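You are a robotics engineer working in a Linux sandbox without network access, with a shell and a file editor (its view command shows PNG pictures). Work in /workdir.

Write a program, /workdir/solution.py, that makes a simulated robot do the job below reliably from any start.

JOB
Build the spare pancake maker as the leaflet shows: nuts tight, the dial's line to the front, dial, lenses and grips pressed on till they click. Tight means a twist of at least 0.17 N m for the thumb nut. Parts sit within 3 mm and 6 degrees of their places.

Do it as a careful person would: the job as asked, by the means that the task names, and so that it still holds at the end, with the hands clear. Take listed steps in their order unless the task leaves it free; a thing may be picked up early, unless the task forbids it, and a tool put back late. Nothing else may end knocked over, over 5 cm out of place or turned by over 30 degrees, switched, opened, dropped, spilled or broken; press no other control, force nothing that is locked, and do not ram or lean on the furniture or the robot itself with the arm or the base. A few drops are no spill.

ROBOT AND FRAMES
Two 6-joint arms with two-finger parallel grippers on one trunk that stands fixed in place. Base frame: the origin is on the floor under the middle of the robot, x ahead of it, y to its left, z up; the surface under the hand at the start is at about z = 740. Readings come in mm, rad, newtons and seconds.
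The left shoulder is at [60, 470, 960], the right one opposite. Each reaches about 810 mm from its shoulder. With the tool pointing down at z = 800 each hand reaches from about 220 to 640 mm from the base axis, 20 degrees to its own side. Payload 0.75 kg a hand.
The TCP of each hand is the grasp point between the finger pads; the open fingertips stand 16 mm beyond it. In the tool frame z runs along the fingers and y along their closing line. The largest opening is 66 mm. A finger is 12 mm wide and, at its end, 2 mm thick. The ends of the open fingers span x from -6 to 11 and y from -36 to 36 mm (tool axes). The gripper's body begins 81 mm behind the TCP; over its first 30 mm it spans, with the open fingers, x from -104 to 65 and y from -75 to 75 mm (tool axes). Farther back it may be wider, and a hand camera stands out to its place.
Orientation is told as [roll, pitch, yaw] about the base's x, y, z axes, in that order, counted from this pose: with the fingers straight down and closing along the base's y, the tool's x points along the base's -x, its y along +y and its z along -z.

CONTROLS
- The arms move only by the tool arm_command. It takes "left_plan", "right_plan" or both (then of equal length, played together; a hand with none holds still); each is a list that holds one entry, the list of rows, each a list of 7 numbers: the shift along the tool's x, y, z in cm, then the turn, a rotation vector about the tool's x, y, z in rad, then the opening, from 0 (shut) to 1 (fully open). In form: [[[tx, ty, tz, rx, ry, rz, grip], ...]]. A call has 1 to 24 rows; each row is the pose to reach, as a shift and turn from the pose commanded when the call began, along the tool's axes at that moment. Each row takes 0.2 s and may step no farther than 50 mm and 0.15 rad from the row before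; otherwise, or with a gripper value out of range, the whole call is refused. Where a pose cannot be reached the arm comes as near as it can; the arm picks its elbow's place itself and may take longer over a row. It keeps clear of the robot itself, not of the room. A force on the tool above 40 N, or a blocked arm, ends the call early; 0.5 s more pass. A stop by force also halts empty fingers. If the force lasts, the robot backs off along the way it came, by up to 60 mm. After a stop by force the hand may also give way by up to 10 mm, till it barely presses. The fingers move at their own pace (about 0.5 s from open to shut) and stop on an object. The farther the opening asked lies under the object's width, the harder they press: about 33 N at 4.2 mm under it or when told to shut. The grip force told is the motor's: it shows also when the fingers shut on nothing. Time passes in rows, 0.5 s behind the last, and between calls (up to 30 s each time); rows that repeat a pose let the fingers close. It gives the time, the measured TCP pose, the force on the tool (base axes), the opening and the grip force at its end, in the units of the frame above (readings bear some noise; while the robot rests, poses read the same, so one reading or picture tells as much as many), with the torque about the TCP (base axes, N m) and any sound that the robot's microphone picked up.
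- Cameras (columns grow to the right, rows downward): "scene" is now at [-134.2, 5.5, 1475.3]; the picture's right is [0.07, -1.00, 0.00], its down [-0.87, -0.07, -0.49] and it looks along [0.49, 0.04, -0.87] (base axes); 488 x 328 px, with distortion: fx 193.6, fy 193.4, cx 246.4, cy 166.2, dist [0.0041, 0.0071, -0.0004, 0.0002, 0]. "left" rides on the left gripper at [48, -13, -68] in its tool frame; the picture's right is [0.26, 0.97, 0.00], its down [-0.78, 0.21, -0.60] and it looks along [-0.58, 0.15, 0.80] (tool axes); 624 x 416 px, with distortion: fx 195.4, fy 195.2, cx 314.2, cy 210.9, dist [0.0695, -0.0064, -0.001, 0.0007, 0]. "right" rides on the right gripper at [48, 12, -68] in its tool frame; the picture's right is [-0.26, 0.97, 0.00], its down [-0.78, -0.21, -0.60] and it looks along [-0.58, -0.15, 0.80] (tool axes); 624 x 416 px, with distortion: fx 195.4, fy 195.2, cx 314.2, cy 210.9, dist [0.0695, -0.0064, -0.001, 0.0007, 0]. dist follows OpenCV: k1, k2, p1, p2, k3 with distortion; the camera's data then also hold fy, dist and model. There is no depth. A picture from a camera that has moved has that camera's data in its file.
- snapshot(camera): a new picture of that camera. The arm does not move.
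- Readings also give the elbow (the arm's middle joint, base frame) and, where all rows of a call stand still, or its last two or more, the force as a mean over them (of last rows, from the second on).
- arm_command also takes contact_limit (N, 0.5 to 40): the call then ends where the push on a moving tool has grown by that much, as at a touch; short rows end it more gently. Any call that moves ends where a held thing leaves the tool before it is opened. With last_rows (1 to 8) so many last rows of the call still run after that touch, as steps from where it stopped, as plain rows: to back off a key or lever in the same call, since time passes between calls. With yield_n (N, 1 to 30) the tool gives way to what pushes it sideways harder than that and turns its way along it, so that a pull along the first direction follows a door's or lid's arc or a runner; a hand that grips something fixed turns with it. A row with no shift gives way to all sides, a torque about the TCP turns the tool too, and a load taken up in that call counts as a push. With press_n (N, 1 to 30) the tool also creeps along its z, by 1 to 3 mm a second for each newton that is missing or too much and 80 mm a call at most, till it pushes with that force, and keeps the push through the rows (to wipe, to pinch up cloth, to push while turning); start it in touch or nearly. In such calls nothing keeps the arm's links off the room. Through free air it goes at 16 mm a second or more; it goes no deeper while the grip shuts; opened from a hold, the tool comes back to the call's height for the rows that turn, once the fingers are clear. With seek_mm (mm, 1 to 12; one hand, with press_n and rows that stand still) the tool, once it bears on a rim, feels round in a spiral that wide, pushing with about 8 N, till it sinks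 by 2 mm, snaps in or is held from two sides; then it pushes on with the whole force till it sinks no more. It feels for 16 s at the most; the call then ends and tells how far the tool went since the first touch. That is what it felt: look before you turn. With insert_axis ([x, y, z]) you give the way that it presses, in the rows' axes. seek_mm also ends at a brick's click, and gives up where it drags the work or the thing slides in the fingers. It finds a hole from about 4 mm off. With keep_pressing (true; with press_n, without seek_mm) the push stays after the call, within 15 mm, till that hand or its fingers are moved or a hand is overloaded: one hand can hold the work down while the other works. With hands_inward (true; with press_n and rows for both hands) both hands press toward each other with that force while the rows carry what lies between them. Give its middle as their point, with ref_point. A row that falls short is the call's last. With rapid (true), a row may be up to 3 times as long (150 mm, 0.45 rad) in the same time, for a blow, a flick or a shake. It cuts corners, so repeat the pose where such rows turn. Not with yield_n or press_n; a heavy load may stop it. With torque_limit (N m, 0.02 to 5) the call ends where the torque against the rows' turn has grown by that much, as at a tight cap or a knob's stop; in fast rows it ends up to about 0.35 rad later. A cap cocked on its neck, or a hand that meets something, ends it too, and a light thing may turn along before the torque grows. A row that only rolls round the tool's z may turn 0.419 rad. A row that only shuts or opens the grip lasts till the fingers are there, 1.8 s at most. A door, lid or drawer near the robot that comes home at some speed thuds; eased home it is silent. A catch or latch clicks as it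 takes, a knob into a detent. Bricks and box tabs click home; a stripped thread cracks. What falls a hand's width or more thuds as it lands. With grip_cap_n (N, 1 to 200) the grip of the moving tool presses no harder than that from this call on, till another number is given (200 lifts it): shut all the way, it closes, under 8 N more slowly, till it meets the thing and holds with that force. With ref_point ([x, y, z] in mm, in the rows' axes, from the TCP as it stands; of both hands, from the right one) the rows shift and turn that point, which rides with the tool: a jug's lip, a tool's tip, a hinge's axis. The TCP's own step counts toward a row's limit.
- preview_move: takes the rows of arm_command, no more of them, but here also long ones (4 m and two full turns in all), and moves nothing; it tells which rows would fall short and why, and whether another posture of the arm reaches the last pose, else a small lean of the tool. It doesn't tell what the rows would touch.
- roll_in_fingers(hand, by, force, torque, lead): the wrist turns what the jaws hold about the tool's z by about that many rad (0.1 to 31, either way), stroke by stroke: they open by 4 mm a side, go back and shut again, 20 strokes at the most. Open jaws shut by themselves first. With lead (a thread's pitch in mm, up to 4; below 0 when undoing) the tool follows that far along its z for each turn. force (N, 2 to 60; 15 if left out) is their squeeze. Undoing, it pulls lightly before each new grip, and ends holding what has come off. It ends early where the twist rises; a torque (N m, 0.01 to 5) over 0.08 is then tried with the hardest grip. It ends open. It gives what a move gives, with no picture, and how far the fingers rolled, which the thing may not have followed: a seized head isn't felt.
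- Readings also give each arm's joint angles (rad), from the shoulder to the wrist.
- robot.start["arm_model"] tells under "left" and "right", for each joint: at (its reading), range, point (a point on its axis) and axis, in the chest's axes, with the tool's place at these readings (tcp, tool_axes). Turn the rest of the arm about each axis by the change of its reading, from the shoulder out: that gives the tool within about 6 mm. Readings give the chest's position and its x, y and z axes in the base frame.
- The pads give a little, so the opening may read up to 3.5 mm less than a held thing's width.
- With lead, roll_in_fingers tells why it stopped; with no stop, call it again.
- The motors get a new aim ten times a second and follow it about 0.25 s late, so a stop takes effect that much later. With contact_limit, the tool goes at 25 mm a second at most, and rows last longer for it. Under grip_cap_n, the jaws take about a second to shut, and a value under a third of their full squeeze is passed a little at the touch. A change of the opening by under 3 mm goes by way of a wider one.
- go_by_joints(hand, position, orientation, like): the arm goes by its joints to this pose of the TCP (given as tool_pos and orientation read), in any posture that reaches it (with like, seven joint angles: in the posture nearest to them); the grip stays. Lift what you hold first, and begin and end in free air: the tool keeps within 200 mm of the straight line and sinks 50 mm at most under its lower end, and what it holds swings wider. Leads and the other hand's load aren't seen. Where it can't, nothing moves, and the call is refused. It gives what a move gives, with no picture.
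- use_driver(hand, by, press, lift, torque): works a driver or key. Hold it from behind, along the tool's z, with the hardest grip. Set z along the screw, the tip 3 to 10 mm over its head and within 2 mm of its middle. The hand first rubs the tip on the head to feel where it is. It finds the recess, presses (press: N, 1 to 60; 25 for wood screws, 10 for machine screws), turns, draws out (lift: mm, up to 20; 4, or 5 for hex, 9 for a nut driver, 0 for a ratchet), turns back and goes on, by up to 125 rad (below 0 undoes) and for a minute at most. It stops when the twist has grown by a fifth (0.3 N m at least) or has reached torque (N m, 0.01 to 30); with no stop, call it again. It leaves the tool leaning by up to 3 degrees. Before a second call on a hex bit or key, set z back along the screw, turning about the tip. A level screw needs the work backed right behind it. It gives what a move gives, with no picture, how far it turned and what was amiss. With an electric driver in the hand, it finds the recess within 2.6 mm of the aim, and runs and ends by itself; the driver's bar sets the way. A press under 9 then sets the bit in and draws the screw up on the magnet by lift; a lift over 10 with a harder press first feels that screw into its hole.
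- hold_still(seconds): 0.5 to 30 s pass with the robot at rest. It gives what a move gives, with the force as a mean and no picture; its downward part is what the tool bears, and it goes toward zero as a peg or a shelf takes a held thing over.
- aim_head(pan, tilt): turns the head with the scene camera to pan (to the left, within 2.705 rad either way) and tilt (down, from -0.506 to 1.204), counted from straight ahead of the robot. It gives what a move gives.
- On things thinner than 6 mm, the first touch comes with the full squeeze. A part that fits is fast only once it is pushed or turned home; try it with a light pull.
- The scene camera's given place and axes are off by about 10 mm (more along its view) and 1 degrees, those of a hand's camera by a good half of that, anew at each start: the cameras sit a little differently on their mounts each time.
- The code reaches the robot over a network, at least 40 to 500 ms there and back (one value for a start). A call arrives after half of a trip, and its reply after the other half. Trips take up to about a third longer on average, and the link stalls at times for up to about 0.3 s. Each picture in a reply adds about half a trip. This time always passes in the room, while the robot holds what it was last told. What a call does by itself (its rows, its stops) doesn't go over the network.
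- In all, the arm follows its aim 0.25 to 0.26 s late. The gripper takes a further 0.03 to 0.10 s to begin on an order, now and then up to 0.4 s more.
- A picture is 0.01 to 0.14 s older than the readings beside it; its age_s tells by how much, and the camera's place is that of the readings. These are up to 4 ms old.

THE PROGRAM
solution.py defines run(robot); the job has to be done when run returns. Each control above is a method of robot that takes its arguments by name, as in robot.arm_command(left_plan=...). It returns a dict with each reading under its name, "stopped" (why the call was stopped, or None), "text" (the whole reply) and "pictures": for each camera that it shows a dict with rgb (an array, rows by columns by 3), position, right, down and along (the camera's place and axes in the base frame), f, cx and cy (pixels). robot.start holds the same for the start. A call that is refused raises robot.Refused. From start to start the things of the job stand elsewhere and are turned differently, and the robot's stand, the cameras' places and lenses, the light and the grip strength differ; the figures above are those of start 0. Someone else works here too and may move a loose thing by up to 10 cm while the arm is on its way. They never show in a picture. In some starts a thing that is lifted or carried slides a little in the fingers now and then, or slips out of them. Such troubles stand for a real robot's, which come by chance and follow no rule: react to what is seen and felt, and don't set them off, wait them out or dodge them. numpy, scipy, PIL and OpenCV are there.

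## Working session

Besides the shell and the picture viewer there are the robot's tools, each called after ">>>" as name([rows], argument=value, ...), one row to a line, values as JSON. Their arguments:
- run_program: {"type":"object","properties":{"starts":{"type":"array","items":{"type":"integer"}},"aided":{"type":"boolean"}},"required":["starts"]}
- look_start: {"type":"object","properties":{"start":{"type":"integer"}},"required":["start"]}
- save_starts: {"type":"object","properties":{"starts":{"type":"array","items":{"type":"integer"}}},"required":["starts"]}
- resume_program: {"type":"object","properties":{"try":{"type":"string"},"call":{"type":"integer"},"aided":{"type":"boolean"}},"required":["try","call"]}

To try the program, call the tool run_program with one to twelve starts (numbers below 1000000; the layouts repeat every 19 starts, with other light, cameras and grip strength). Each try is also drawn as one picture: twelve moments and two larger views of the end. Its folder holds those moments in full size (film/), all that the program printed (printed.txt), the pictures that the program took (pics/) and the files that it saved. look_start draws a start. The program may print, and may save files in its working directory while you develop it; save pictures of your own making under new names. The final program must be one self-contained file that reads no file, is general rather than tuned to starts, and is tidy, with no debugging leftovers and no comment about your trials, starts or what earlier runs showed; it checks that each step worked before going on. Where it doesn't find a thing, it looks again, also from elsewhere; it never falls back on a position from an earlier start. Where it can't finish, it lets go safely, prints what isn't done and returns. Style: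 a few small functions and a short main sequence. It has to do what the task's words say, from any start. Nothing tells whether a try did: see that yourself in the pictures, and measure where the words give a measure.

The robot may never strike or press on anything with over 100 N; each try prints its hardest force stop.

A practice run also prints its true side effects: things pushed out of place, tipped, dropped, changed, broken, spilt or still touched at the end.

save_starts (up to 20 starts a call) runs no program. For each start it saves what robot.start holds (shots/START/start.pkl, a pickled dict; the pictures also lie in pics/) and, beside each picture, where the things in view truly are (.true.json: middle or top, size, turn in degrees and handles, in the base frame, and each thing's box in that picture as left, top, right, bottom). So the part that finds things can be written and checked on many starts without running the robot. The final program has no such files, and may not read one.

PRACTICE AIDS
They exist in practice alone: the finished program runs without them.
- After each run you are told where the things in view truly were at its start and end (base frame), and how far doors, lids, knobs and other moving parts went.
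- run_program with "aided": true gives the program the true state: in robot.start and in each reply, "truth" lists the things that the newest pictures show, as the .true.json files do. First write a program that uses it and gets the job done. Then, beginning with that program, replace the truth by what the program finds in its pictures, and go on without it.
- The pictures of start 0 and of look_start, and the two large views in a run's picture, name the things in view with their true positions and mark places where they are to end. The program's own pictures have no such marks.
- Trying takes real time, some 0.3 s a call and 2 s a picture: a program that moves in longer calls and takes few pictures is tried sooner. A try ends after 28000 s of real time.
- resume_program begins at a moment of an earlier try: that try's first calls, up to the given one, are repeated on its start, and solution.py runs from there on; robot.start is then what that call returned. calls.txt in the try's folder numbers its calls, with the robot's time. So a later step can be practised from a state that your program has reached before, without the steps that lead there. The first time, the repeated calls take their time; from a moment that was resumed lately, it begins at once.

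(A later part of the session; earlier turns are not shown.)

```bash
cd /workdir; cat src/a_geometry.py src/b_solids.py src/d_vision.py src/f_world.py
```

```text
"""Builds the spare pancake maker in the leaflet's order.

The joints read some degrees wrong, so every grasp and every fit is steered by the hand's camera: the edges of
simple solid models of the parts are matched to the picture. Lengths are in mm, angles in rad, poses are 4 x 4.
"""
import contextlib
import functools
import itertools
import math
from collections import Counter
from dataclasses import dataclass

import cv2
import numpy as np
from scipy.spatial import ConvexHull, cKDTree
from scipy.spatial.distance import cdist
from scipy.spatial.transform import Rotation

TABLE = 740.0
UP = np.array([0.0, 0.0, 1.0])


class Trouble(Exception):
    """A step did not work."""


class Halt(Trouble):
    """A move was stopped before its end."""


# ---------------------------------------------------------------- poses

def turn(vector):
    return cv2.Rodrigues(np.asarray(vector, float))[0]


def turn_vector(rotation):
    return Rotation.from_matrix(rotation[:3, :3]).as_rotvec()


def pose(place=(0, 0, 0), rotation=np.eye(3)):
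    result = np.eye(4)
    result[:3, :3], result[:3, 3] = rotation, place
    return result


def upright(x, y, z=TABLE, yaw=0.0):
    return pose((x, y, z), turn((0, 0, yaw)))


def inverse(frame):
    return pose(-frame[:3, :3].T @ frame[:3, 3], frame[:3, :3].T)


def carry(frame, points):
    return np.asarray(points, float) @ frame[:3, :3].T + frame[:3, 3]


def carry_all(frames, points):
    return np.einsum("...ij,pj->...pi", frames[..., :3, :3], points) + frames[..., None, :3, 3]


def nudged(frame, step):
    """The frame shifted by step[:3] and turned by step[3:], along its own axes."""
    return frame @ pose(step[:3], turn(step[3:]))


def step_between(first, second):
    relative = inverse(first) @ second
    return np.r_[relative[:3, 3], turn_vector(relative)]


def between(start, end, count):
    return np.array([nudged(start, step_between(start, end) * share) for share in np.linspace(0, 1, count)])


def adjoint(frame):
    """Turns small steps along the axes of a frame into steps along the axes that the frame is given in."""
    rotation = frame[:3, :3]
    return np.block([[rotation, np.cross(frame[:3, 3], rotation.T).T], [0 * rotation, rotation]])


def shifted(frame, shift):
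    return pose(frame[:3, 3] + shift, frame[:3, :3])


def yaw_of(frame):
    return math.atan2(frame[1, 0], frame[0, 0])


def wrap(angle, period=2 * math.pi):
    return (angle + period / 2) % period - period / 2


def norm(vectors):
    return np.linalg.norm(vectors, axis=-1)


def unit(vectors):
    return vectors / (norm(vectors)[..., None] + 1e-12)


def polar(radius, degrees):
    return radius * math.cos(math.radians(degrees)), radius * math.sin(math.radians(degrees))


# ---------------------------------------------------------------- solids: their edges, and where rays enter them

PAINT = 0.02


def spaced(length):
    count = int(np.clip(round(length / 2.0), 3, 150))
    return (np.arange(count)[:, None] + 0.5) / count


def line(start, end):
    start, end = np.asarray(start, float), np.asarray(end, float)
    share = spaced(norm(end - start))
    return np.c_[start + share * (end - start), np.tile(unit(end - start), (len(share), 1))]


def circle(centre, radius, z):
    angle = 2 * math.pi * spaced(max(2 * math.pi * radius, 32))
    return np.c_[centre + radius * np.c_[np.cos(angle), np.sin(angle)], 0 * angle + z,
                 -np.sin(angle), np.cos(angle), 0 * angle]


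def within_radius(offset, rays, radius):
    """The stretch of each ray that lies within the radius of an axis; offset and rays are square to that axis."""
    a, b = (rays ** 2).sum(-1) + 1e-12, (rays * offset).sum(-1)
    square = b * b - a * ((offset ** 2).sum(-1) - radius ** 2)
    root = np.sqrt(np.maximum(square, 0))
    return np.where(square > 0, (-b - root) / a, np.inf), (-b + root) / a


def within_heights(eye, rays, low, high):
    ends = (np.array([[low], [high]]) - eye[2]) / (rays[:, 2] + 1e-12)
    return ends.min(0), ends.max(0)


class Round:
    """An upright cylinder or tube. One with no height is a painted disc; a smooth one shows only its outline."""

    def __init__(self, colour, radius, low, high, at=(0, 0), bore=0.0, smooth=False):
        self.colour, self.radius, self.low, self.high, self.bore = colour, radius, low, max(high, low + PAINT), bore
        self.at, self.smooth = np.array(at, float), smooth

    def edges(self, eye):
        result = [circle(self.at, radius, self.high) for radius in (self.radius, self.bore) if radius]
        if self.high - self.low > 1:
            result.append(circle(self.at, self.radius, self.low))
            away = eye[:2] - self.at
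            spread = math.degrees(math.acos(min(self.radius / norm(away), 1)))
            for side in (-spread, spread):
                foot = self.at + polar(self.radius + 0.02, math.degrees(math.atan2(away[1], away[0])) + side)
                result.append(line((*foot, self.low), (*foot, self.high)))
        return np.vstack(result)

    def enter(self, eye, rays):
        top, bottom = within_heights(eye, rays, self.low, self.high)
        near, far = within_radius(eye[:2] - self.at, rays[:, :2], self.radius)
        depth = np.maximum(top, near)
        if self.bore:
            inside, wall = within_radius(eye[:2] - self.at, rays[:, :2], self.bore)
            depth = np.where((inside < depth) & (depth < wall), wall, depth)
        return np.where((depth < np.minimum(bottom, far)) & (depth > 0), depth, np.inf), depth == top


class Prism:
    """An upright convex prism, its corners counter-clockwise. One with no height is a painted patch."""
    smooth = False

    def __init__(self, colour, corners, low, high):
        self.colour, self.corners, self.low, self.high = colour, np.array(corners, float), low, max(high, low + PAINT)

    def edges(self, eye):
        result = []
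        for a, b in zip(self.corners, np.roll(self.corners, -1, 0)):
            result.append(line((*a, self.high), (*b, self.high)))
            if self.high - self.low > 1:
                result += [line((*a, self.low), (*b, self.low)), line((*a, self.low), (*a, self.high))]
        return np.vstack(result)

    def enter(self, eye, rays):
        top, bottom = within_heights(eye, rays, self.low, self.high)
        outward = (np.roll(self.corners, -1, 0) - self.corners)[:, ::-1] * (1, -1)
        rate = rays[:, :2] @ outward.T + 1e-12
        crossing = ((self.corners - eye[:2]) * outward).sum(1) / rate
        depth = np.maximum(top, np.where(rate < 0, crossing, -np.inf).max(1))
        leave = np.minimum(bottom, np.where(rate > 0, crossing, np.inf).min(1))
        return np.where((depth < leave) & (depth > 0), depth, np.inf), depth == top


class Rod:
    """A bent round rod along a level path."""
    smooth = False

    def __init__(self, colour, radius, path, z):
        self.colour, self.radius, self.path = colour, radius, np.array([(*point, z) for point in path], float)

    def edges(self, eye):
        axis = np.vstack([line(a, b) for a, b in zip(self.path, self.path[1:])])
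        side = unit(np.cross(axis[:, 3:], eye - axis[:, :3])) * (self.radius + 0.05)
        return np.vstack([np.c_[axis[:, :3] + sign * side, axis[:, 3:]] for sign in (-1, 1)])

    def enter(self, eye, rays):
        along, length = unit(np.diff(self.path, axis=0)), norm(np.diff(self.path, axis=0))
        offset = eye - self.path[:-1]
        start, rate = (offset * along).sum(1), rays @ along.T
        depth = within_radius(offset - start[:, None] * along, rays[:, None] - rate[..., None] * along, self.radius)[0]
        reach = start + rate * np.minimum(depth, 1e6)
        depth = np.where((reach > -0.5) & (reach < length + 0.5) & (depth > 0), depth, np.inf).min(1)
        return depth, np.ones(len(rays), bool)


class Blade:
    """A fan of triangles round its first corner. Only the edges between the given corners count as its outline."""
    smooth = False

    def __init__(self, colour, corners, outline):
        self.colour, self.corners, self.outline = colour, np.array(corners, float), outline

    def edges(self, eye):
        return np.vstack([line(self.corners[a], self.corners[b]) for a, b in self.outline])

    def enter(self, eye, rays):
        depth = np.full(len(rays), np.inf)
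        for b, c in zip(self.corners[1:], self.corners[2:]):
            shares = rays @ np.linalg.inv(np.array([self.corners[0], b, c]) - eye)
            depth = np.minimum(depth, np.where((shares > 0).all(1), 1 / (shares.sum(1) + 1e-12), np.inf))
        return depth, np.ones(len(rays), bool)


class Placed:
    """A solid that stands at a pose."""

    def __init__(self, solid, frame):
        self.solid, self.frame, self.colour, self.smooth = solid, frame, solid.colour, solid.smooth

    def edges(self, eye):
        edges = self.solid.edges(carry(inverse(self.frame), eye))
        return np.c_[carry(self.frame, edges[:, :3]), edges[:, 3:] @ self.frame[:3, :3].T]

    def enter(self, eye, rays):
        return self.solid.enter(carry(inverse(self.frame), eye), rays @ self.frame[:3, :3])


def box(colour, width, depth, low, high, at=(0, 0)):
    return Prism(colour, np.array([(-1, -1), (1, -1), (1, 1), (-1, 1)]) * (width / 2, depth / 2) + at, low, high)


def cap(colour, radius, height, bevel):
    """A cylinder with a rounded upper edge."""
    return [Round(colour, radius - bevel * inward, 0, height - bevel * down, smooth=True)
            for inward, down in ((0, 0.8), (0.3, 0.28), (0.8, 0))]


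def frame_of_bars(colour, width, depth, wall, low, high, at):
    """Four bars round an opening of that width and depth."""
    x, y = at
    return ([box(colour, width + 2 * wall, wall, low, high, (x, y + s * (depth + wall) / 2)) for s in (-1, 1)]
            + [box(colour, wall, depth, low, high, (x + s * (width + wall) / 2, y)) for s in (-1, 1)])


def first_hit(bodies, eye, rays):
    """How far along each ray the first of the (solids, pose) bodies lies, its colour there, and a number per face."""
    depth, colour = np.full(len(rays), np.inf), np.tile(np.array(BLUE, float), (len(rays), 1))
    face = np.zeros(len(rays), int)
    for number, (solids, frame) in enumerate(bodies):
        local_eye, local_rays = carry(inverse(frame), eye), rays @ frame[:3, :3]
        for index, solid in enumerate(solids):
            entry, on_top = solid.enter(local_eye, local_rays)
            nearer = np.flatnonzero(entry < depth)
            depth[nearer] = entry[nearer]
            face[nearer] = 1000 * number + 1 + (0 if solid.smooth else 1 + 2 * index + on_top[nearer])
            colour[nearer] = np.where(on_top[nearer], 1.0, 0.6)[:, None] * solid.colour
    return depth, colour, face


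# ---------------------------------------------------------------- matching models to a picture

LEEWAY = (0.9, 0.9, 0.5, 0.002, 0.002, 0.004)
FEWEST_EDGES = 6


class View:
    """A picture with its lens. Points and poses are given in the camera's frame."""

    def __init__(self, picture):
        self.rgb = cv2.GaussianBlur(picture["rgb"].astype(np.float32), (0, 0), 0.6)
        self.focal = np.array([picture["f"], picture["fy"]])
        self.centre = np.array([picture["cx"], picture["cy"]])
        self.distortion = np.array(picture["dist"], float)
        self.told = pose(picture["position"], np.array([picture[k] for k in ("right", "down", "along")]).T)
        self.told[:3, :3] = turn(turn_vector(self.told))
        self.hidden = np.zeros(self.rgb.shape[:2], bool)

    def project(self, points):
        flat = np.clip(points[..., :2] / np.maximum(points[..., 2:], 1.0), -2.2, 2.2)
        x, y = flat[..., 0], flat[..., 1]
        k1, k2, p1, p2, k3 = self.distortion
        r = x * x + y * y
        gain = 1 + r * (k1 + r * (k2 + r * k3))
        bent = np.stack([x * gain + 2 * p1 * x * y + p2 * (r + 2 * x * x),
                         y * gain + p1 * (r + 2 * y * y) + 2 * p2 * x * y], -1)
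        return bent * self.focal + self.centre

    def shows(self, points, margin=3):
        pixels = np.rint(self.project(points)).astype(int)
        limit = np.array(self.hidden.shape[::-1]) - 1
        inside = ((pixels >= margin) & (pixels <= limit - margin)).all(-1) & (points[..., 2] > 15)
        pixels = np.clip(pixels, 0, limit)
        return inside & ~self.hidden[pixels[..., 1], pixels[..., 0]]

    def colours(self, pixels, image=None):
        return cv2.remap(self.rgb if image is None else image, pixels.astype(np.float32), None, cv2.INTER_LINEAR,
                         borderMode=cv2.BORDER_REPLICATE)


class Outline:
    """The visible edges of a body, each with the steps in colour to expect across it, with either side in shadow."""

    def __init__(self, view, solids, frame, others=()):
        edges = np.vstack([solid.edges(inverse(frame)[:3, 3]) for solid in solids])
        bodies, points = [(solids, frame), *others], carry(frame, edges[:, :3])
        index = np.flatnonzero(view.shows(points))
        index = index[first_hit(bodies, np.zeros(3), points[index])[0] > 1 - 0.5 / norm(points[index])]
        points, tangents = points[index], edges[index, 3:] @ frame[:3, :3].T
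        across = np.cross(points, tangents)
        aside = unit(across) * norm(points)[:, None] * 0.003
        both_sides = np.vstack([points + aside, points - aside])
        _, colour, face = (np.split(hits, 2) for hits in first_hit(bodies, np.zeros(3), both_sides))
        step = colour[0] - colour[1]
        shiny = np.isnan(step).any(1)
        keep = (norm(across) > 0.3 * norm(points)) & (face[0] != face[1]) & (shiny | (norm(np.nan_to_num(step)) > 30))
        self.view, self.points, self.shiny = view, edges[index[keep], :3], shiny[keep]
        self.steps = unit(np.nan_to_num([a * colour[0][keep] - b * colour[1][keep] for a, b in ((1, 1), (1, 2), (2, 1))]))
        self.slack = np.maximum(0.9, 0.55 * view.focal[0] / norm(points[keep]))
        pixels = view.project(points[keep])
        self.tangent = unit(view.project(points[keep] + 0.1 * tangents[keep]) - pixels)
        self.normal = self.tangent[:, ::-1] * (-1, 1)
        self.normal *= np.sign(((view.project((points + aside)[keep]) - pixels) * self.normal).sum(1))[:, None]

    def pixels(self, frame):
        return self.view.project(carry(frame, self.points))

    def motion(self, frame):
        """How the edge pixels move with the six small steps of the body: edges x 2 x 6."""
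        sizes = np.array([0.01] * 3 + [1e-4] * 3)
        moved = np.stack([self.pixels(nudged(frame, step)) for step in np.diag(sizes)], -1)
        return (moved - self.pixels(frame)[..., None]) / sizes

    def response(self, change, some=slice(None)):
        """How well changes in colour (edges x places x 3) agree with the expected steps."""
        along = (change @ self.steps[:, some].transpose(1, 2, 0).astype(np.float32)).max(-1)
        return np.where(self.shiny[some, None], 0.8 * norm(change), along)

    def match(self, frame, reach):
        """For each edge point: how far along its normal the picture's edge lies, and how clear it is (0 to 1)."""
        offsets = np.arange(-reach - 1.5, reach + 1.6, 0.5)
        spots = self.pixels(frame)[:, None] + offsets[:, None] * self.normal[:, None]
        profile = sum(self.view.colours(spots + k * self.tangent[:, None]) for k in (-1, 0, 1)) / 3
        strength, offsets = self.response(profile[:, 2:] - profile[:, :-2]), offsets[1:-1]
        before, middle, after = strength[:, :-2], strength[:, 1:-1], strength[:, 2:]
        peaks = np.where((middle >= before) & (middle > after) & (middle > 0), middle, 0)
        best = (np.sqrt(peaks) * np.exp(-0.5 * (offsets[1:-1] / reach) ** 2)).argmax(1)
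        a, b, c, peak = (values[np.arange(len(best)), best] for values in (before, middle, after, peaks))
        fine = np.clip(0.5 * (a - c) / np.minimum(a - 2 * b + c, -1e-6), -1, 1)
        light = profile.mean((1, 2))
        return offsets[1:-1][best] + 0.5 * fine, np.clip((peak - 3) / (2 + 0.08 * light), 0, 1)

    def likely_steps(self, frame, spread, count):
        """The best few of many poses drawn from the covariance, as steps from the frame."""
        steps = np.random.default_rng(0).normal(size=(3000, 6)) @ np.linalg.cholesky(1.5 * spread).T
        steps[0] = 0
        some = np.unique(np.linspace(0, len(self.points) - 1, 160).astype(int))
        shifts = self.motion(frame)[some] @ steps.T
        blur = np.clip(shifts.std(2).mean() / 6, 0.8, 2.5)
        soft = cv2.GaussianBlur(self.view.rgb, (0, 0), blur)
        spots, normal = self.pixels(frame)[some, None] + shifts.transpose(0, 2, 1), self.normal[some, None] * blur
        change = self.view.colours(spots + normal, soft) - self.view.colours(spots - normal, soft)
        order, chosen = np.argsort(-np.tanh(self.response(change, some) / 50).sum(0)), []
        for k in order[:200]:
            if len(chosen) < count and all(np.abs(shifts[..., k] - shifts[..., j]).mean() > blur for j in chosen):
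                chosen.append(k)
        return steps[chosen]


@dataclass
class Fit:
    frame: np.ndarray
    information: np.ndarray
    quality: float


def refine(view, solids, start, expected, spread, others):
    """Pulls the model's edges onto the picture's, held near the expected pose by the covariance."""
    frame, stiffness, information, quality = start, np.linalg.inv(spread), np.zeros((6, 6)), 0.0
    for number, reach in enumerate((4, 3, 2.5, 2, 1.5, 1.5)):
        if number in (0, 3):
            outline = Outline(view, solids, frame, others)
        if len(outline.points) < FEWEST_EDGES:
            return Fit(frame, np.zeros((6, 6)), 0.0)
        offset, clear = outline.match(frame, reach)
        slope = (outline.motion(frame) * outline.normal[..., None]).sum(1)
        step, drift = np.zeros(6), step_between(expected, frame)
        for _ in range(4):
            weight = clear / (1 + ((offset - slope @ step) / (0.35 * reach)) ** 2) ** 2
            weight *= 4 / (1 + len(weight) / 100)
            information = (slope.T * weight) @ slope
            step = np.linalg.solve(information + stiffness, slope.T @ (weight * offset) - stiffness @ drift)
        frame = nudged(frame, step)
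        quality = np.mean(np.sqrt(clear) * np.exp(-((offset - slope @ step) / outline.slack) ** 2))
    return Fit(frame, information, quality)


def fit(view, solids, expected, spread, others=(), tries=3):
    """Finds a body in the picture, given its expected pose and the covariance of that pose.
    It is sought a little more widely than that, so that a wrong belief does not confirm itself."""
    outline, wide = Outline(view, solids, expected, others), spread + np.diag(np.square(LEEWAY))
    if len(outline.points) < FEWEST_EDGES:
        return Fit(expected, np.zeros((6, 6)), 0.0)
    fits = [refine(view, solids, nudged(expected, step), expected, wide, others)
            for step in outline.likely_steps(expected, wide, tries)]
    best = max(fits, key=lambda found: found.quality)
    unsure = np.linalg.inv(np.linalg.inv(wide) + best.information / 100)
    fits = [refine(view, solids, nudged(best.frame, step), expected, wide, others)
            for step in outline.likely_steps(best.frame, unsure, 1)]
    best = max([best, *fits], key=lambda found: found.quality)
    pull = (best.information + np.linalg.inv(wide)) @ step_between(expected, best.frame)
    best.frame = nudged(expected, np.linalg.solve(best.information + np.linalg.inv(spread), pull))
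    return best


# ---------------------------------------------------------------- what is known: one Kalman filter over arms and parts

class Belief:
    """One Gaussian over the small errors of several estimates."""

    def __init__(self):
        self.covariance, self.estimates = np.zeros((0, 0)), []

    def add(self, value, sigmas):
        estimate = Estimate(value, np.arange(6) + len(self.covariance))
        self.estimates.append(estimate)
        self.covariance = np.pad(self.covariance, (0, 6))
        self.blur(estimate, sigmas)
        return estimate

    def forget(self, estimate):
        kept = np.delete(np.arange(len(self.covariance)), estimate.slots)
        self.covariance = self.covariance[np.ix_(kept, kept)]
        self.estimates.remove(estimate)
        for number, other in enumerate(self.estimates):
            other.slots = np.arange(6) + 6 * number

    def scale(self, estimate, matrix):
        """Maps the error of an estimate by a matrix."""
        self.covariance[estimate.slots] = matrix @ self.covariance[estimate.slots]
        self.covariance[:, estimate.slots] = self.covariance[:, estimate.slots] @ matrix.T

    def blur(self, estimate, sigmas, keep=1.0, axes=np.eye(6)):
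        """Keeps a share of what is known about an estimate and adds new doubt along the axes."""
        self.scale(estimate, keep * np.eye(6))
        self.covariance[np.ix_(estimate.slots, estimate.slots)] += axes * np.square(sigmas) @ axes.T

    def predict(self, function, estimates):
        """A pose that depends on some estimates, and its covariance with all errors and with itself."""
        expected, slopes = function(), np.zeros((6, len(self.covariance)))
        for estimate in estimates:
            value = estimate.value
            for slot, step in zip(estimate.slots, 1e-4 * np.eye(6)):
                estimate.move(step)
                slopes[:, slot] = step_between(expected, function()) / 1e-4
                estimate.value = value
        cross = self.covariance @ slopes.T
        return expected, cross, slopes @ cross + np.diag([1e-4] * 3 + [1e-8] * 3)

    def learn(self, prediction, found):
        expected, cross, spread = prediction
        gain = cross @ np.linalg.inv(spread)
        correction = gain @ step_between(expected, found.frame)
        for estimate in self.estimates:
            estimate.move(correction[estimate.slots])
        left = np.linalg.inv(np.linalg.inv(spread) + found.information)
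        self.covariance -= gain @ (spread - left) @ gain.T
        self.covariance = (self.covariance + self.covariance.T) / 2


@dataclass(eq=False)
class Estimate:
    """A pose, or six numbers."""
    value: np.ndarray
    slots: np.ndarray

    def move(self, step):
        self.value = nudged(self.value, step) if self.value.ndim == 2 else self.value + step


def finger_mask(view, mount, opening):
    mask = np.zeros(view.hidden.shape, np.uint8)
    mask[-80:] = 1
    for side, points in itertools.product(SIDES, (WEDGE + KNUCKLE[:1], KNUCKLE)):
        pixels = view.project(carry(inverse(mount), on_finger(points, side, opening)))
        cv2.fillConvexPoly(mask, cv2.convexHull(np.rint(pixels).astype(np.int32)), 1)
    return cv2.dilate(mask, np.ones((7, 7), np.uint8)) > 0
```

```bash
cd /workdir; cat x/lib.py; cat x/e12.py; cat nut.sh; cat build.sh; cat mock.py
```

```text
import re, pickle, time, os, traceback, zlib
np.set_printoptions(suppress=True,linewidth=200,precision=1)
START=int(os.getcwd().split('start')[-1].split('_')[0]) if 'start' in os.getcwd() else 0
NAMES={'pancake maker housing':('housing',(0,32)),'thermostat':('thermostat',(0,-3.5)),'heat fuse':('fuse',(0,0)),'control cover':('cover',(0,0)),'heat shield':('shield',(0,0)),'insulator':('insulator',(0,0)),'heating element':('element',(0,12.5)),'hot plate':('plate',(0,0)),'heat dial':('dial',(0,0)),'red lens':('red lens',(0,0)),'green lens':('green lens',(0,0)),'thumb nut':('nut',(0,0)),'handle grip':('grip',(0,0))}
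def tilt_of(frame): return math.acos(min(abs(frame[2, 2]), 1.0))
def _rays(self, pixels):
    wanted = np.asarray(pixels, float)
    rays = np.concatenate([(wanted - self.centre) / self.focal, np.ones_like(wanted[..., :1])], -1)
    for _ in range(12): rays[..., :2] += 0.8 * (wanted - self.project(rays)) / self.focal
    return rays
View.rays=_rays
def true_parts(truths):
    out=[]
    for t in truths or []:
        if t['name'] in NAMES:
            k,off=NAMES[t['name']]; F=upright(*t['centre'][:2],t['foot_top_z'][0],np.radians(t['yaw']))@upright(*off,0)
            if not any(k==a and norm(F[:3,3]-b[:3,3])<3 for a,b in out): out.append((k,F))
    return out
class Spy:
    def __init__(s,robot): s.r=robot; s.start=robot.start; s.Refused=robot.Refused; s.n=0; s.pics=0; s.truth=robot.start.get('truth'); s.t=0; s.log=[]; s.f=open('trace.txt','w'); s.g=open('log.pkl','wb'); s.t0=time.time()
    def say(s,*a): print(re.sub(' +',' ',' '.join(map(str,[f'[{s.n} p{s.pics} {s.t:.0f}s]',*a])).replace('np.float64','').replace('array','')),file=s.f,flush=True)
    def keep(s,**k): pickle.dump(k,s.g); s.g.flush()
    def __getattr__(s,name):
        def call(**k):
            r=getattr(s.r,name)(**k); s.n+=1; s.t=r.get('t',s.t)
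            if name=='snapshot': s.pics+=1; s.truth=r.get('truth'); s.pic=r['pictures'][k['camera']]
            odd=[l for l in r['text'].split('\n') if not l.startswith(('left_','right_','t:','chest','head','left joints','right joints'))]
            if odd and name!='snapshot': s.say('  <',name,odd,r['stopped'])
            return r
        return call
def rel_truth(spy,kind,near=None):
    T=true_parts(spy.truth); H=[F for k,F in T if k=='housing']
    tl=[t['tilt'] for t in spy.truth or [] if NAMES.get(t['name'],('',))[0]==kind]
    R=[((inverse(H[0])@F)[:3,3],round(math.degrees(yaw_of(inverse(H[0])@F))),t) for (k,F),t in zip([x for x in T if x[0]==kind],tl)] if H else []
    return min(R,key=lambda r:norm(r[0]-near)) if R and near is not None else R
def instrument(spy):
    global fit
    fit0=fit; last=[None]
    def fit2(view,solids,expected,spread,*a,**k):
        f=fit0(view,solids,expected,spread,*a,**k); last[0]=(expected,spread,f); return f
    fit=fit2
    see=Bench.see
    def see2(b,hand,part,*a,**k):
        others=[(o.kind,inverse(hand.camera())@o.frame()) for o in b.parts if o is not part and norm(o.frame()[:2,3]-part.frame()[:2,3])<200]
        ok=see(b,hand,part,*a,**k); e,s,f=last[0]; d=step_between(e,f.frame)
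        if b.table_edges is not None: spy.say('  see',part.kind,'ok' if ok else 'NO',f'q={f.quality:.2f} chi={d@np.linalg.solve(s,d):.0f}',d[:3],np.degrees(d[3:]))
        spy.keep(tag='see',pic=hand.view.number,h=hand.side,kind=part.kind,frame=f.frame,pred=e,spread=s,q=f.quality,ok=ok,mount=hand.mount.value,opening=hand.opening,others=others,held=isinstance(part.carrier,Holder),cam=hand.camera(),on=type(part.carrier).__name__)
        return ok
    Bench.see=see2
    match=Bench.match; quals=[]
    def match2(b,*a,**k): r=match(b,*a,**k); quals.append(round(float(r[1].quality),2)); return r
    Bench.match=match2; sh=Bench.see_held
    def sh2(b,holder):
        quals.clear(); sh(b,holder); n=len(holder.hands); spy.say('  held',quals,'SLID' if np.mean(quals[n:2*n])>np.mean(quals[:n])+.035 else '')
    Bench.see_held=sh2
    look=Hand.take_picture
    def look2(h):
        look(h); h.view.number=spy.pics; spy.keep(tag='pic',pic=spy.pics,h=h.side,data=dict(spy.pic,rgb=cv2.imencode('.png',spy.pic['rgb'])[1]),truth=spy.truth,joints=h.joints,opening=h.opening)
    Hand.take_picture=look2
    move=Holder.move
    def move2(a,*legs,**k):
        old=[(h.joints.copy(),h.bias.copy()) for h in a.hands]; move(a,*legs,**k)
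        for h,(q,bias),goal in zip(a.hands,old,np.reshape(legs[-1][0],(-1,len(a.hands),6))[-1]):
            spy.keep(tag='move',h=h.side,q=q,goal=goal,after=h.joints.copy(),bias=bias,n=spy.n,learn=k.get('learn',True),held=a.held and a.held.kind,aim=h.aim,pair=len(a.hands)>1)
    Holder.move=move2
    settle=Holder.settle
    def settle2(h,tool,point=PINCH,*r,**k):
        m=h.miss(tool,point); n0=spy.n; settle(h,tool,point,*r,**k); n=h.miss(tool,point); spy.say('    settle',spy.n-n0,m[:3],'->',n[:3],np.degrees(n[3:]),'bias',*[x.bias*1000 for x in h.hands])
    Holder.settle=settle2
    tap=Holder.tap
    def tap2(h,tool,point,depth):
        tap(h,tool,point,depth); spy.say('    TAP',h.miss(tool,point)[:3])
    Holder.tap=tap2
    press=Arm.press
    def press2(h,force,point):
        a=carry(h.frame(),point); press(h,force,point); spy.say('    press',force,carry(h.frame(),point)-a,'h',where(h),h.opening)
    Arm.press=press2
    def where(h):
        H=spy.bench.named('housing'); F=inverse(H.frame())@h.held.frame(); return F[:3,3],round(math.degrees(yaw_of(F)),1),round(math.degrees(tilt_of(F)),1)
    G=globals()
    def wrapf(name,after=None):
        f=G[name]
        def g(*a,**k):
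            big=name in('fit_part','relay','drag')
            spy.say('==' if big else ' -',name,*[(x.part.kind,x.hand.side,round(float(x.cost),1),x.part.frame()[:3,3],'->',x.goal.reshape(-1,4,4)[-1][:3,3],'lean',round(math.degrees(tilt_of(x.grasp)))) for y in a for x in (y if isinstance(y,list) else [y]) if isinstance(x,Plan) and big]); r=f(*a,**k)
            if after: after(*a)
            return r
        G[name]=g
    def fitted(b,plans,step):
        plan=plans[0]; p=plan.part.place.value; t=rel_truth(spy,plan.part.kind,step.seat[:3,3]); d=step_between(step.seat,p)
        spy.say('FINAL',step.kind,d[:3],np.degrees(d[3:]),'truth',t,f'wall {time.time()-spy.t0:.0f} cpu {time.process_time():.0f}')
    def viewed(b,h,step,*a):
        if h.held: w=where(h); spy.say('   at',*w,'truth',rel_truth(spy,step.kind,w[0]))
    def picked(b,*P):
        for p in P: spy.say('   in hand',step_between(inverse(p.grasp),inverse(p.hand.frame())@p.part.frame())*(1,1,1,57,57,57),p.hand.opening)
    wrapf('fit_part',fitted); wrapf('relay'); wrapf('drag',lambda b,p:spy.say('dragged',p.part.frame()[:3,3],math.degrees(yaw_of(p.part.frame())),p.goal[-1][:3,3],math.degrees(yaw_of(p.goal[0])),math.degrees(yaw_of(p.goal[-1]))))
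    wrapf('grasp',lambda b,p:spy.say('   opening',p.hand.opening)); wrapf('pick',picked); wrapf('put_down'); wrapf('overlook'); wrapf('lower'); wrapf('let_go'); wrapf('check_view',viewed); wrapf('park')
    init=Bench.__init__
    def init2(b,robot): init(b,robot); spy.bench=b
    Bench.__init__=init2
    adv=advance
    def adv2(b,steps):
        save_state(spy,b); spy.say('#### CALL',spy.n,'step',LEAFLET.index(steps[0]),steps[0].kind); return adv(b,steps)
    G['advance']=adv2
    suc=succeeds
    def suc2(action,b):
        def act(b):
            try: action(b)
            except (Trouble,b.robot.Refused,ValueError,LookupError) as t:
                spy.say('!!!! TROUBLE',t,[f.name for f in traceback.extract_tb(t.__traceback__) if not f.name.endswith('2') and f.name not in('g','act')]); spy.troubles.append(str(t))
                spy.say('    truth',[(x['name'],x['centre'],x['tilt']) for x in spy.truth or [] if x['tilt']>4])
                if len(spy.troubles)>MAXT or sum('not found' in x for x in spy.troubles)>0 and action is work: raise SystemError('too many troubles')
                raise
        return suc(act,b)
    G['succeeds']=suc2; spy.troubles=[]
    roll=Arm.roll
    def roll2(h,angle,*a,**k):
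        try: roll(h,angle,*a,**k)
        finally: spy.say('    roll',f'{angle:.2f} q6={h.joints[5]:.2f} twist={h.twist:.2f} defl={(h.aim-h.joints)[5]*10.4:.2f}',h.opening,k)
    Arm.roll=roll2
    def nutsay(tag,b,nut):
        T=[F for k,F in true_parts(spy.truth) if k=='housing']
        spy.say(tag,nut.tight,rel_truth(spy,'nut',nut.step.seat[:3,3]),'est',nut.place.value[:3,3],'housing',T and (T[0][:3,3],round(math.degrees(yaw_of(T[0])))),round(math.degrees(yaw_of(nut.carrier.frame())),1))
    wrapf('wind_back',lambda b,h,nut:nutsay('  NUT',b,nut)); wrapf('screw_down',lambda b,nut:nutsay('FINAL screw',b,nut)); wrapf('find_again',lambda b,s,H:spy.say('find_again',H.lost,H.frame()[:3,3]))
    ado=adopt
    def ado2(b,s,k,F,*c):
        n=len(b.parts); ado(b,s,k,F,*c)
        if len(b.parts)>n: spy.say('found',k,b.parts[n].frame()[:3,3],round(math.degrees(yaw_of(b.parts[n].frame()))))
    G['adopt']=ado2
def save_state(spy,b):
    if any(isinstance(p.carrier,Holder) for p in b.parts): return
    E=b.belief.estimates; ix=lambda e:[i for i,x in enumerate(E) if x is e][0]
    car=lambda c:None if c is None else ('h',b.hands.index(c)) if isinstance(c,Hand) else ('p',b.parts.index(c))
    H=[{k:(('E',ix(v)) if isinstance(v,Estimate) else v) for k,v in vars(h).items() if k not in('robot','belief','view','held','hands')} for h in b.hands]
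    P=[(p.kind,ix(p.place),car(p.carrier),{k:(v if k!='step' or not v else LEAFLET.index(v)) for k,v in vars(p).items() if k not in('kind','place','carrier')}) for p in b.parts]
    pickle.dump(dict(cov=b.belief.covariance,E=[(e.value,e.slots) for e in E],H=H,P=P,edges=b.table_edges,n=spy.n,pics=spy.pics),open(f'ck{spy.n}.pkl','wb'))
def load_state(b,path):
    S=pickle.load(open(path,'rb')); b.belief.covariance=S['cov']; E=b.belief.estimates=[Estimate(*e) for e in S['E']]; b.table_edges=S['edges']
    for h,d in zip(b.hands,S['H']):
        for k,v in d.items(): setattr(h,k,E[v[1]] if isinstance(v,tuple) and v[0]=='E' else v)
    b.parts=[Part(k,E[i]) for k,i,c,d in S['P']]
    for p,(k,i,c,d) in zip(b.parts,S['P']):
        p.carrier=None if c is None else b.hands[c[1]] if c[0]=='h' else b.parts[c[1]]; vars(p).update(d)
        if p.step is not None: p.step=LEAFLET[p.step]
        if d.get('seat') is not None: p.step=min([s for s in LEAFLET if s.kind==p.kind],key=lambda s:norm(s.seat[:3,3]-p.seat[:3,3]))
    return S
main=run
FIRST=0
MAXT=6
to_do0=to_do
def to_do(bench): return [s for s in to_do0(bench) if LEAFLET.index(s)>=FIRST]
def run(robot):
    spy=Spy(robot); instrument(spy); G=globals(); spy.keep(tag='start',start=read_first(RESUME[0]) if RESUME else robot.start)
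    if RESUME:
        if 'pictures' not in robot.start or 'left' not in robot.start['pictures'] or 'right' not in robot.start['pictures']:
            spy.start=read_first(RESUME[0])
        def sv(b): S=load_state(b,f'/workdir/runs/{RESUME[0]}/ck{RESUME[1]}.pkl'); spy.n,spy.pics=S['n'],S['pics']
        G['survey']=sv
    try: tweak(spy,G); main(spy)
    except Exception as e: spy.say(traceback.format_exc()); print('CRASH',repr(e)[:200])
    spy.say('END',f'wall {time.time()-spy.t0:.0f} cpu {time.process_time():.0f}')
def read_first(run): return pickle.load(open(f'/workdir/runs/{run}/log.pkl','rb'))['start']
RESUME=None
def tweak(spy,G): pass

FIRST=11
def tweak(spy,G):
    def tighten2(hand,idle):
        b=spy.bench; nut=[p for p in b.parts if p.kind=='nut' and p.step and not p.tight][0]
        spy.say('NUTTEST',hand.side,'idle',idle)
        def rd(r): return [r[hand.side+k] for k in ('_grip_force','_opening')]
        for limit in (0.17,0.21,0.25,0.3,0.36):
            wind_back(b,hand,nut); hand.shut(); q=hand.joints[5]; t0=hand.twist; stop=None
            try: hand.roll(1.1,0.2,torque_limit=limit)
            except Halt as e: stop=str(e)[15:110]
            spy.say('LIMIT',limit,f'from {t0:.2f} went {hand.joints[5]-q:.2f}',stop)
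        wind_back(b,hand,nut); hand.shut(); tw=[]; de=[]
        r=spy.hold_still(seconds=0.5); spy.say('GRIP',rd(r))
        try:
            for k in range(28): hand.roll(0.035); tw.append(round(hand.twist*100)); de.append(round((hand.aim-hand.joints)[5]*1040))
        except Halt as e: pass
        spy.say('STEPS',tw,de)
        wind_back(b,hand,nut); hand.roll(2.9); hand.settle(hand_pose(hand.side, nut.frame()[:3,3]+UP*14.5+PINCH, yaw_of(hand.frame())+math.pi))
        r=spy.roll_in_fingers(hand=hand.side,by=1.0,force=30,torque=0.22,lead=1.0); hand.note(r); hand.aim,hand.aim_known=hand.joints,False
        spy.say('RIF',r['text'].split('\n')[0][:300],r['stopped'])
        return True
    G['tighten']=tighten2
    td=G['to_do']; G['to_do']=lambda b:[s for s in td(b) if s.kind!='grip']
#!/bin/bash
# nut.sh RUN START : compact screw trace
python - "$1" "$2" <<'P'
import re,sys
out=''
for l in open(f'runs/{sys.argv[1]}_start{sys.argv[2]}/trace.txt'):
    m=re.search(r'roll (\S+) q6=(\S+) twist=(\S+) defl=(\S+) (\S+)',l)
    if m:
        if float(m[1])>0: out+=f" {m[2]}:{m[3]}"+(f"/{m[4]}" if float(m[1])<.1 else '')
        continue
    m=re.search(r'(NUT|FINAL screw) (\w+) (.*) est (.*) housing (.*)',l)
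    if m:
        n=re.findall(r'-?\d+\.?\d*',m[3]); h=re.findall(r'-?\d+\.?\d*',m[5]); e=re.findall(r'-?\d+\.?\d*',m[4])
        out+=f"\n{l.split(']')[0].split()[0][1:]} {m[1][:1]}{m[2][:1]} z{n[2] if n else '?'}/{e[2]} a{n[3] if n else '?'} H{h[0]},{h[1]},{h[3] if len(h)>3 else ''}|"
    if out and 'left the tool' in l and '<' in l: out+=' LEFT'
    if out and 'torque grew' in l: out+=' TQ'
    if out and 'TROUBLE' in l: out+=' !!'+l.split('TROUBLE')[1][:30]
    if 'crack' in l: out+=' CRACK'
print(out)
P
#!/bin/bash
# usage: build.sh [extra dev file]
cd /workdir; cat src/[a-y]_*.py "$@" > solution.py; python -m py_compile solution.py
"""Offline fake robot. usage: python mock.py START [FIRST=n] [event ...]; events: move:kind:nth_picture_near  slip:kind[:mm of travel]  slide:kind"""
import sys,os,pickle,json,glob,subprocess
N=int(sys.argv[1]); ARGS=sys.argv[2:]
sys.path.insert(0,'/workdir'); from tools import load,truth
START0,TRUTH=load(N),truth(N)
d=f'/workdir/mock/m_start{N}_{"_".join(ARGS).replace(":","-").replace(" ","")}'; os.makedirs(d,exist_ok=True); os.chdir(d)
exec(compile(''.join(open(f).read() for f in sorted(glob.glob('/workdir/src/[a-y]_*.py'))+['/workdir/x/lib.py']),'sol','exec'))
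EDGE=[235,205,240,238,245,255,258,250,235,278,205,275,245,243,250,280,295,298,205]
rng=np.random.default_rng(N)
class Thing:
    def __init__(s,kind,F): s.kind,s.F,s.on,s.by,s.step,s.tw=kind,F,None,[],None,0
    def frame(s): return s.on.frame()@s.F if s.on else s.F
class Fake:
    class Refused(Exception): pass
    def __init__(s):
        s.things=[Thing(k,F) for k,F in true_parts(TRUTH)]
        s.things.append(Thing('rest',shifted(s.get('element').F,-20*UP)))
        s.edge=ConvexHull(np.vstack([[(x,y) for x in (EDGE[N%19],800) for y in (-620,660)]]+[carry(t.F,relief(t.kind))[:,:2] for t in s.things])).equations
        for k in missing(type('B',(),{'parts':[type('P',(),{'kind':t.kind,'lost':False}) for t in s.things]})).elements(): s.things.append(Thing(k,s.free(upright(380,-250),100,13)))
        s.q={h:np.delete(START0[h+'_joint angles'],2)*MIRROR[h] for h in SHOULDERS}; s.cmd={h:tool_pose(h,q) for h,q in s.q.items()}
        s.off={h:rng.normal(0,0.025,6) for h in s.q}; s.open={h:65.9 for h in s.q}; s.hold={h:None for h in s.q}; s.twist={h:0 for h in s.q}; s.t=0; s.heard=''
        s.told={h:inverse(s.cmd[h])@View(START0['pictures'][h]).told for h in s.q}; s.mount={h:nudged(m,rng.normal(0,1,6)*(2,2,3,.004,.004,.004)) for h,m in s.told.items()}
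        s.start=START0; s.rays={}; s.events=[a.split(':') for a in ARGS if ':' in a]
    def get(s,k): return next(t for t in s.things if t.kind==k)
    def free(s,F,r,size,me=None):
        P=cKDTree(np.vstack([carry(t.frame(),relief(t.kind))[:,:2] for t in s.things if t is not me and t.on is None]))
        for k in range(3000):
            G=shifted(F,(*polar(rng.uniform(.4,1)*r,rng.uniform(0,360)),0))@upright(0,0,0,rng.uniform(-.4,.4))
            pts=carry(G,relief(me.kind)[::5])[:,:2] if me else G[None,:2,3]
            if P.query(pts)[0].min()>size+12-k/200 and (pts@s.edge[:,:2].T+s.edge[:,2]).max()<0: return G
        return F
    def tool(s,h): return tool_pose(h,s.q[h]+s.off[h])
    def reply(s,stopped=None):
        r={'stopped':stopped,'t':s.t,'text':'heard: '+s.heard if s.heard else ''}; s.heard=''
        for h,q in s.q.items():
            T=tool_pose(h,q); r.update({h+'_tool_pos':T[:3,3].round(1).tolist(),h+'_orientation':Rotation.from_matrix(T[:3,:3]@DOWN).as_euler('xyz').tolist(),h+'_opening':s.open[h],h+'_joint angles':np.insert(q*MIRROR[h],2,0).tolist(),h+'_wrist_torque':[0,0,s.twist[h]]})
        return r
    def floor(s,t,F):
        H=s.get('housing').frame(); L=inverse(H)@F; steps=[x for x in LEAFLET if x.kind==t.kind and norm(x.seat[:2,3]-L[:2,3])<12]
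        if steps:
            x=steps[0]; ok=norm(x.seat[:2,3]-L[:2,3])<1.5 or L[2,3]<x.seat[2,3]+x.gates[-1]-1
            return TABLE+x.seat[2,3]+(0 if ok else x.gates[-1]),x if ok else None
        if s.get('plate').step and norm(L[:2,3])<90: return TABLE+47,None
        if t.kind=='element' and norm(s.get('rest').F[:2,3]-F[:2,3])<25: return TABLE+20,None
        return TABLE,None
    def release(s,h):
        t,_=s.hold[h]; s.hold[h]=None; t.by.remove(h)
        if t.by or t.step: return
        z,x=s.floor(t,t.F); H=s.get('housing'); t.F=upright(*t.F[:2,3],z,yaw_of(t.F))
        if x: t.step=x; t.F[:2,3]=carry(H.F,x.seat[:3,3])[:2]
        if t is not H and (x or z>TABLE+30): t.on,t.F=H,inverse(H.F)@t.F
    def event(s,name,kind):
        for e in s.events:
            if e[:2]==[name,kind]: return e
    def go(s,h,T,grip):
        q=joint_angles(h,T)
        if norm(step_between(T,tool_pose(h,q))[:3])>2: return 'out of reach'
        q0=s.q[h]; s.q[h]=q-own_sag(q); dq=s.q[h][5]-q0[5]; s.twist[h]=0.06*np.sign(dq) if abs(dq)>1e-3 else s.twist[h]
        if s.hold[h]:
            t,rel=s.hold[h]
            if t.kind=='nut' and t.step:
                z=t.F[2,3]-dq/6.283; t.F=upright(*t.F[:2,3],z,yaw_of(t.F)-dq); t.tw=max(47-z,0)*6.283*0.8; s.twist[h]+=t.tw
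            elif t.kind=='housing' or t.kind=='plate' and len(t.by)==1:
                F=s.tool(h)@rel; t.F=upright(*F[:2,3],TABLE,yaw_of(F))
            else:
                F=s.tool(h)@rel; z,x=s.floor(t,F)
                if F[2,3]<z:
                    if x and x.finish=='click' and z-F[2,3]>3 and not t.tw: s.heard,t.tw='snap',1
                    s.q[h][1]+=(z-F[2,3])/jacobian(h,s.q[h],rel[:3,3])[2,1]; F=s.tool(h)@rel
                t.way+=norm(F[:3,3]-t.F[:3,3])/len(t.by); t.F=F; e=s.event('slip',t.kind)
                if e and t.way>float((e+[20])[2]): s.events.remove(e); s.release(h); s.open[h]=0; return 'the held thing left the tool'
                e=s.event('slide',t.kind)
                if e and t.way>float((e+[20])[2]): s.events.remove(e); s.hold[h]=(t,pose((2,0,3),about_y(0.08))@rel)
            if grip>0: s.release(h)
        if not s.hold[h]:
            was,s.open[h]=s.open[h],min(grip*66,65.9); P=carry(s.tool(h),PINCH)
            for t in s.things if grip==0 and was>0 else ():
                if t.kind in HOLDS and (not t.step or t.kind=='nut') and norm(carry(t.frame(),[(x,y,HOLDS[t.kind].height) for x,y,_ in HOLDS[t.kind].spots])-P).min()<5:
                    if not t.step: t.F,t.on=t.frame(),None
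                    s.hold[h]=(t,inverse(s.tool(h))@t.frame()); t.by.append(h); t.way=0; s.open[h]=HOLDS[t.kind].width-1; break
    def arm_command(s,left_plan=None,right_plan=None,grip_cap_n=None,torque_limit=None):
        P={h:p[0] for h,p in (('left',left_plan),('right',right_plan)) if p}; base=dict(s.cmd); n=len(next(iter(P.values()))); assert 0<n<=24 and all(len(p)==n for p in P.values()); tw0=dict(s.twist)
        noise={h:rng.normal(0,1,6)*(.4,.4,.1,0,0,0)*(np.abs(np.array(p)[:,:5]).max()>1e-6) for h,p in P.items()}
        for k in range(n):
            s.t+=0.2
            for h,p in P.items():
                T=nudged(base[h],np.array(p[k][:6])*(10,10,10,1,1,1)); st=step_between(s.cmd[h],T)
                if norm(st[:3])>50 or norm(st[3:])>(0.419 if np.abs(st[:5]).max()<1e-6 else 0.15): raise s.Refused(f'step {st}')
                s.cmd[h]=T; stop=s.go(h,nudged(T,noise[h]),p[k][6])
                if torque_limit and s.twist[h]-max(tw0[h],0.06)>torque_limit: stop='torque'
                if stop:
                    for g in P: s.cmd[g]=tool_pose(g,s.q[g])
                    return s.reply(stop)
        s.t+=0.7
        for h in P:
            for t in s.things:
                e=s.event('move',t.kind)
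                if e and not t.by and not t.step and 'trace' and sum(x.step is not None for x in s.things)>=int((e+[0])[2]) and norm(s.tool(h)[:3,3]-t.frame()[:3,3])<(120 if t.kind not in FOOTPRINTS else 190):
                    s.events.remove(e); t.F=s.free(t.F,100,0,t); print('moved',t.kind,t.F[:3,3])
        return s.reply()
    def go_by_joints(s,hand,position,orientation,like):
        s.cmd[hand]=pose(position,Rotation.from_euler('xyz',orientation).as_matrix()@DOWN); s.go(hand,s.cmd[hand],0 if s.hold[hand] else s.open[hand]/66); s.t+=1; return s.reply()
    def snapshot(s,camera):
        h=camera; pic=dict(START0['pictures'][h]); V=View(pic)
        if h not in s.rays: s.rays[h]=V.rays(np.stack(np.meshgrid(np.arange(624),np.arange(416)),-1))
        C=s.tool(h)@s.mount[h]; R=s.rays[h]@C[:3,:3].T; eye=C[:3,3]; depth=np.where(R[...,2]<-.01,(TABLE-eye[2])/np.minimum(R[...,2],-.01),1e5)
        P=eye+R*depth[...,None]; im=np.where(((P[...,:2]@s.edge[:,:2].T+s.edge[:,2]).max(-1)<0)[...,None],np.array(BLUE,float),(110.,100,95))
        for solids,F in [(MODELS[t.kind],t.frame()) for t in s.things]+[([Blade(BLACK,on_finger(WEDGE,k,s.open[h]),((0,1),(1,2),(2,3),(0,3))) for k in SIDES],s.tool(h))]:
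            for so in solids:
                pts=carry(inverse(C)@F,so.edges(carry(inverse(F),eye))[:,:3]); px=V.project(pts[pts[:,2]>5])
                if not len(px): continue
                (x0,y0),(x1,y1)=np.clip(px.min(0)-3,0,700).astype(int),np.clip(px.max(0)+4,0,700).astype(int); r=R[y0:y1,x0:x1]
                if not r.size: continue
                e,top=so.enter(carry(inverse(F),eye),r.reshape(-1,3)@F[:3,:3]); e,top=e.reshape(r.shape[:2]),top.reshape(r.shape[:2]); m=e<depth[y0:y1,x0:x1]
                depth[y0:y1,x0:x1][m]=e[m]; im[y0:y1,x0:x1][m]=np.where(top[m],1,.6)[:,None]*np.nan_to_num(so.colour,nan=170+10*(solids.index(so)%3))
        T=tool_pose(h,s.q[h])@s.told[h]; pic.update(rgb=np.clip(cv2.GaussianBlur(im,(0,0),.7)+rng.normal(0,1.5,im.shape),0,255).astype(np.uint8),position=T[:3,3],right=T[:3,0],down=T[:3,1],along=T[:3,2])
        inv={v[0]:(k,v[1]) for k,v in NAMES.items()}
        tr=[dict(name=inv[t.kind][0],centre=carry(t.frame(),(*-np.array(inv[t.kind][1]),0)).tolist(),foot_top_z=[t.frame()[2,3]],yaw=math.degrees(yaw_of(t.frame())),tilt=round(math.degrees(tilt_of(t.frame())))) for t in s.things if t.kind in inv]
        return dict(pictures={h:pic},text='',stopped=None,truth=tr)
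for a in ARGS:
    if '=' in a: exec(a)
F=Fake(); run(F)
print(N,ARGS,'t',round(F.t),'unused',F.events,'not in:',[t.kind for t in F.things if not t.step and t.kind not in('housing','rest')],'nuts',[round(t.tw,2) for t in F.things if t.kind=='nut'],'cpu',round(time.process_time()),'MB',__import__('resource').getrusage(0).ru_maxrss>>10)
```

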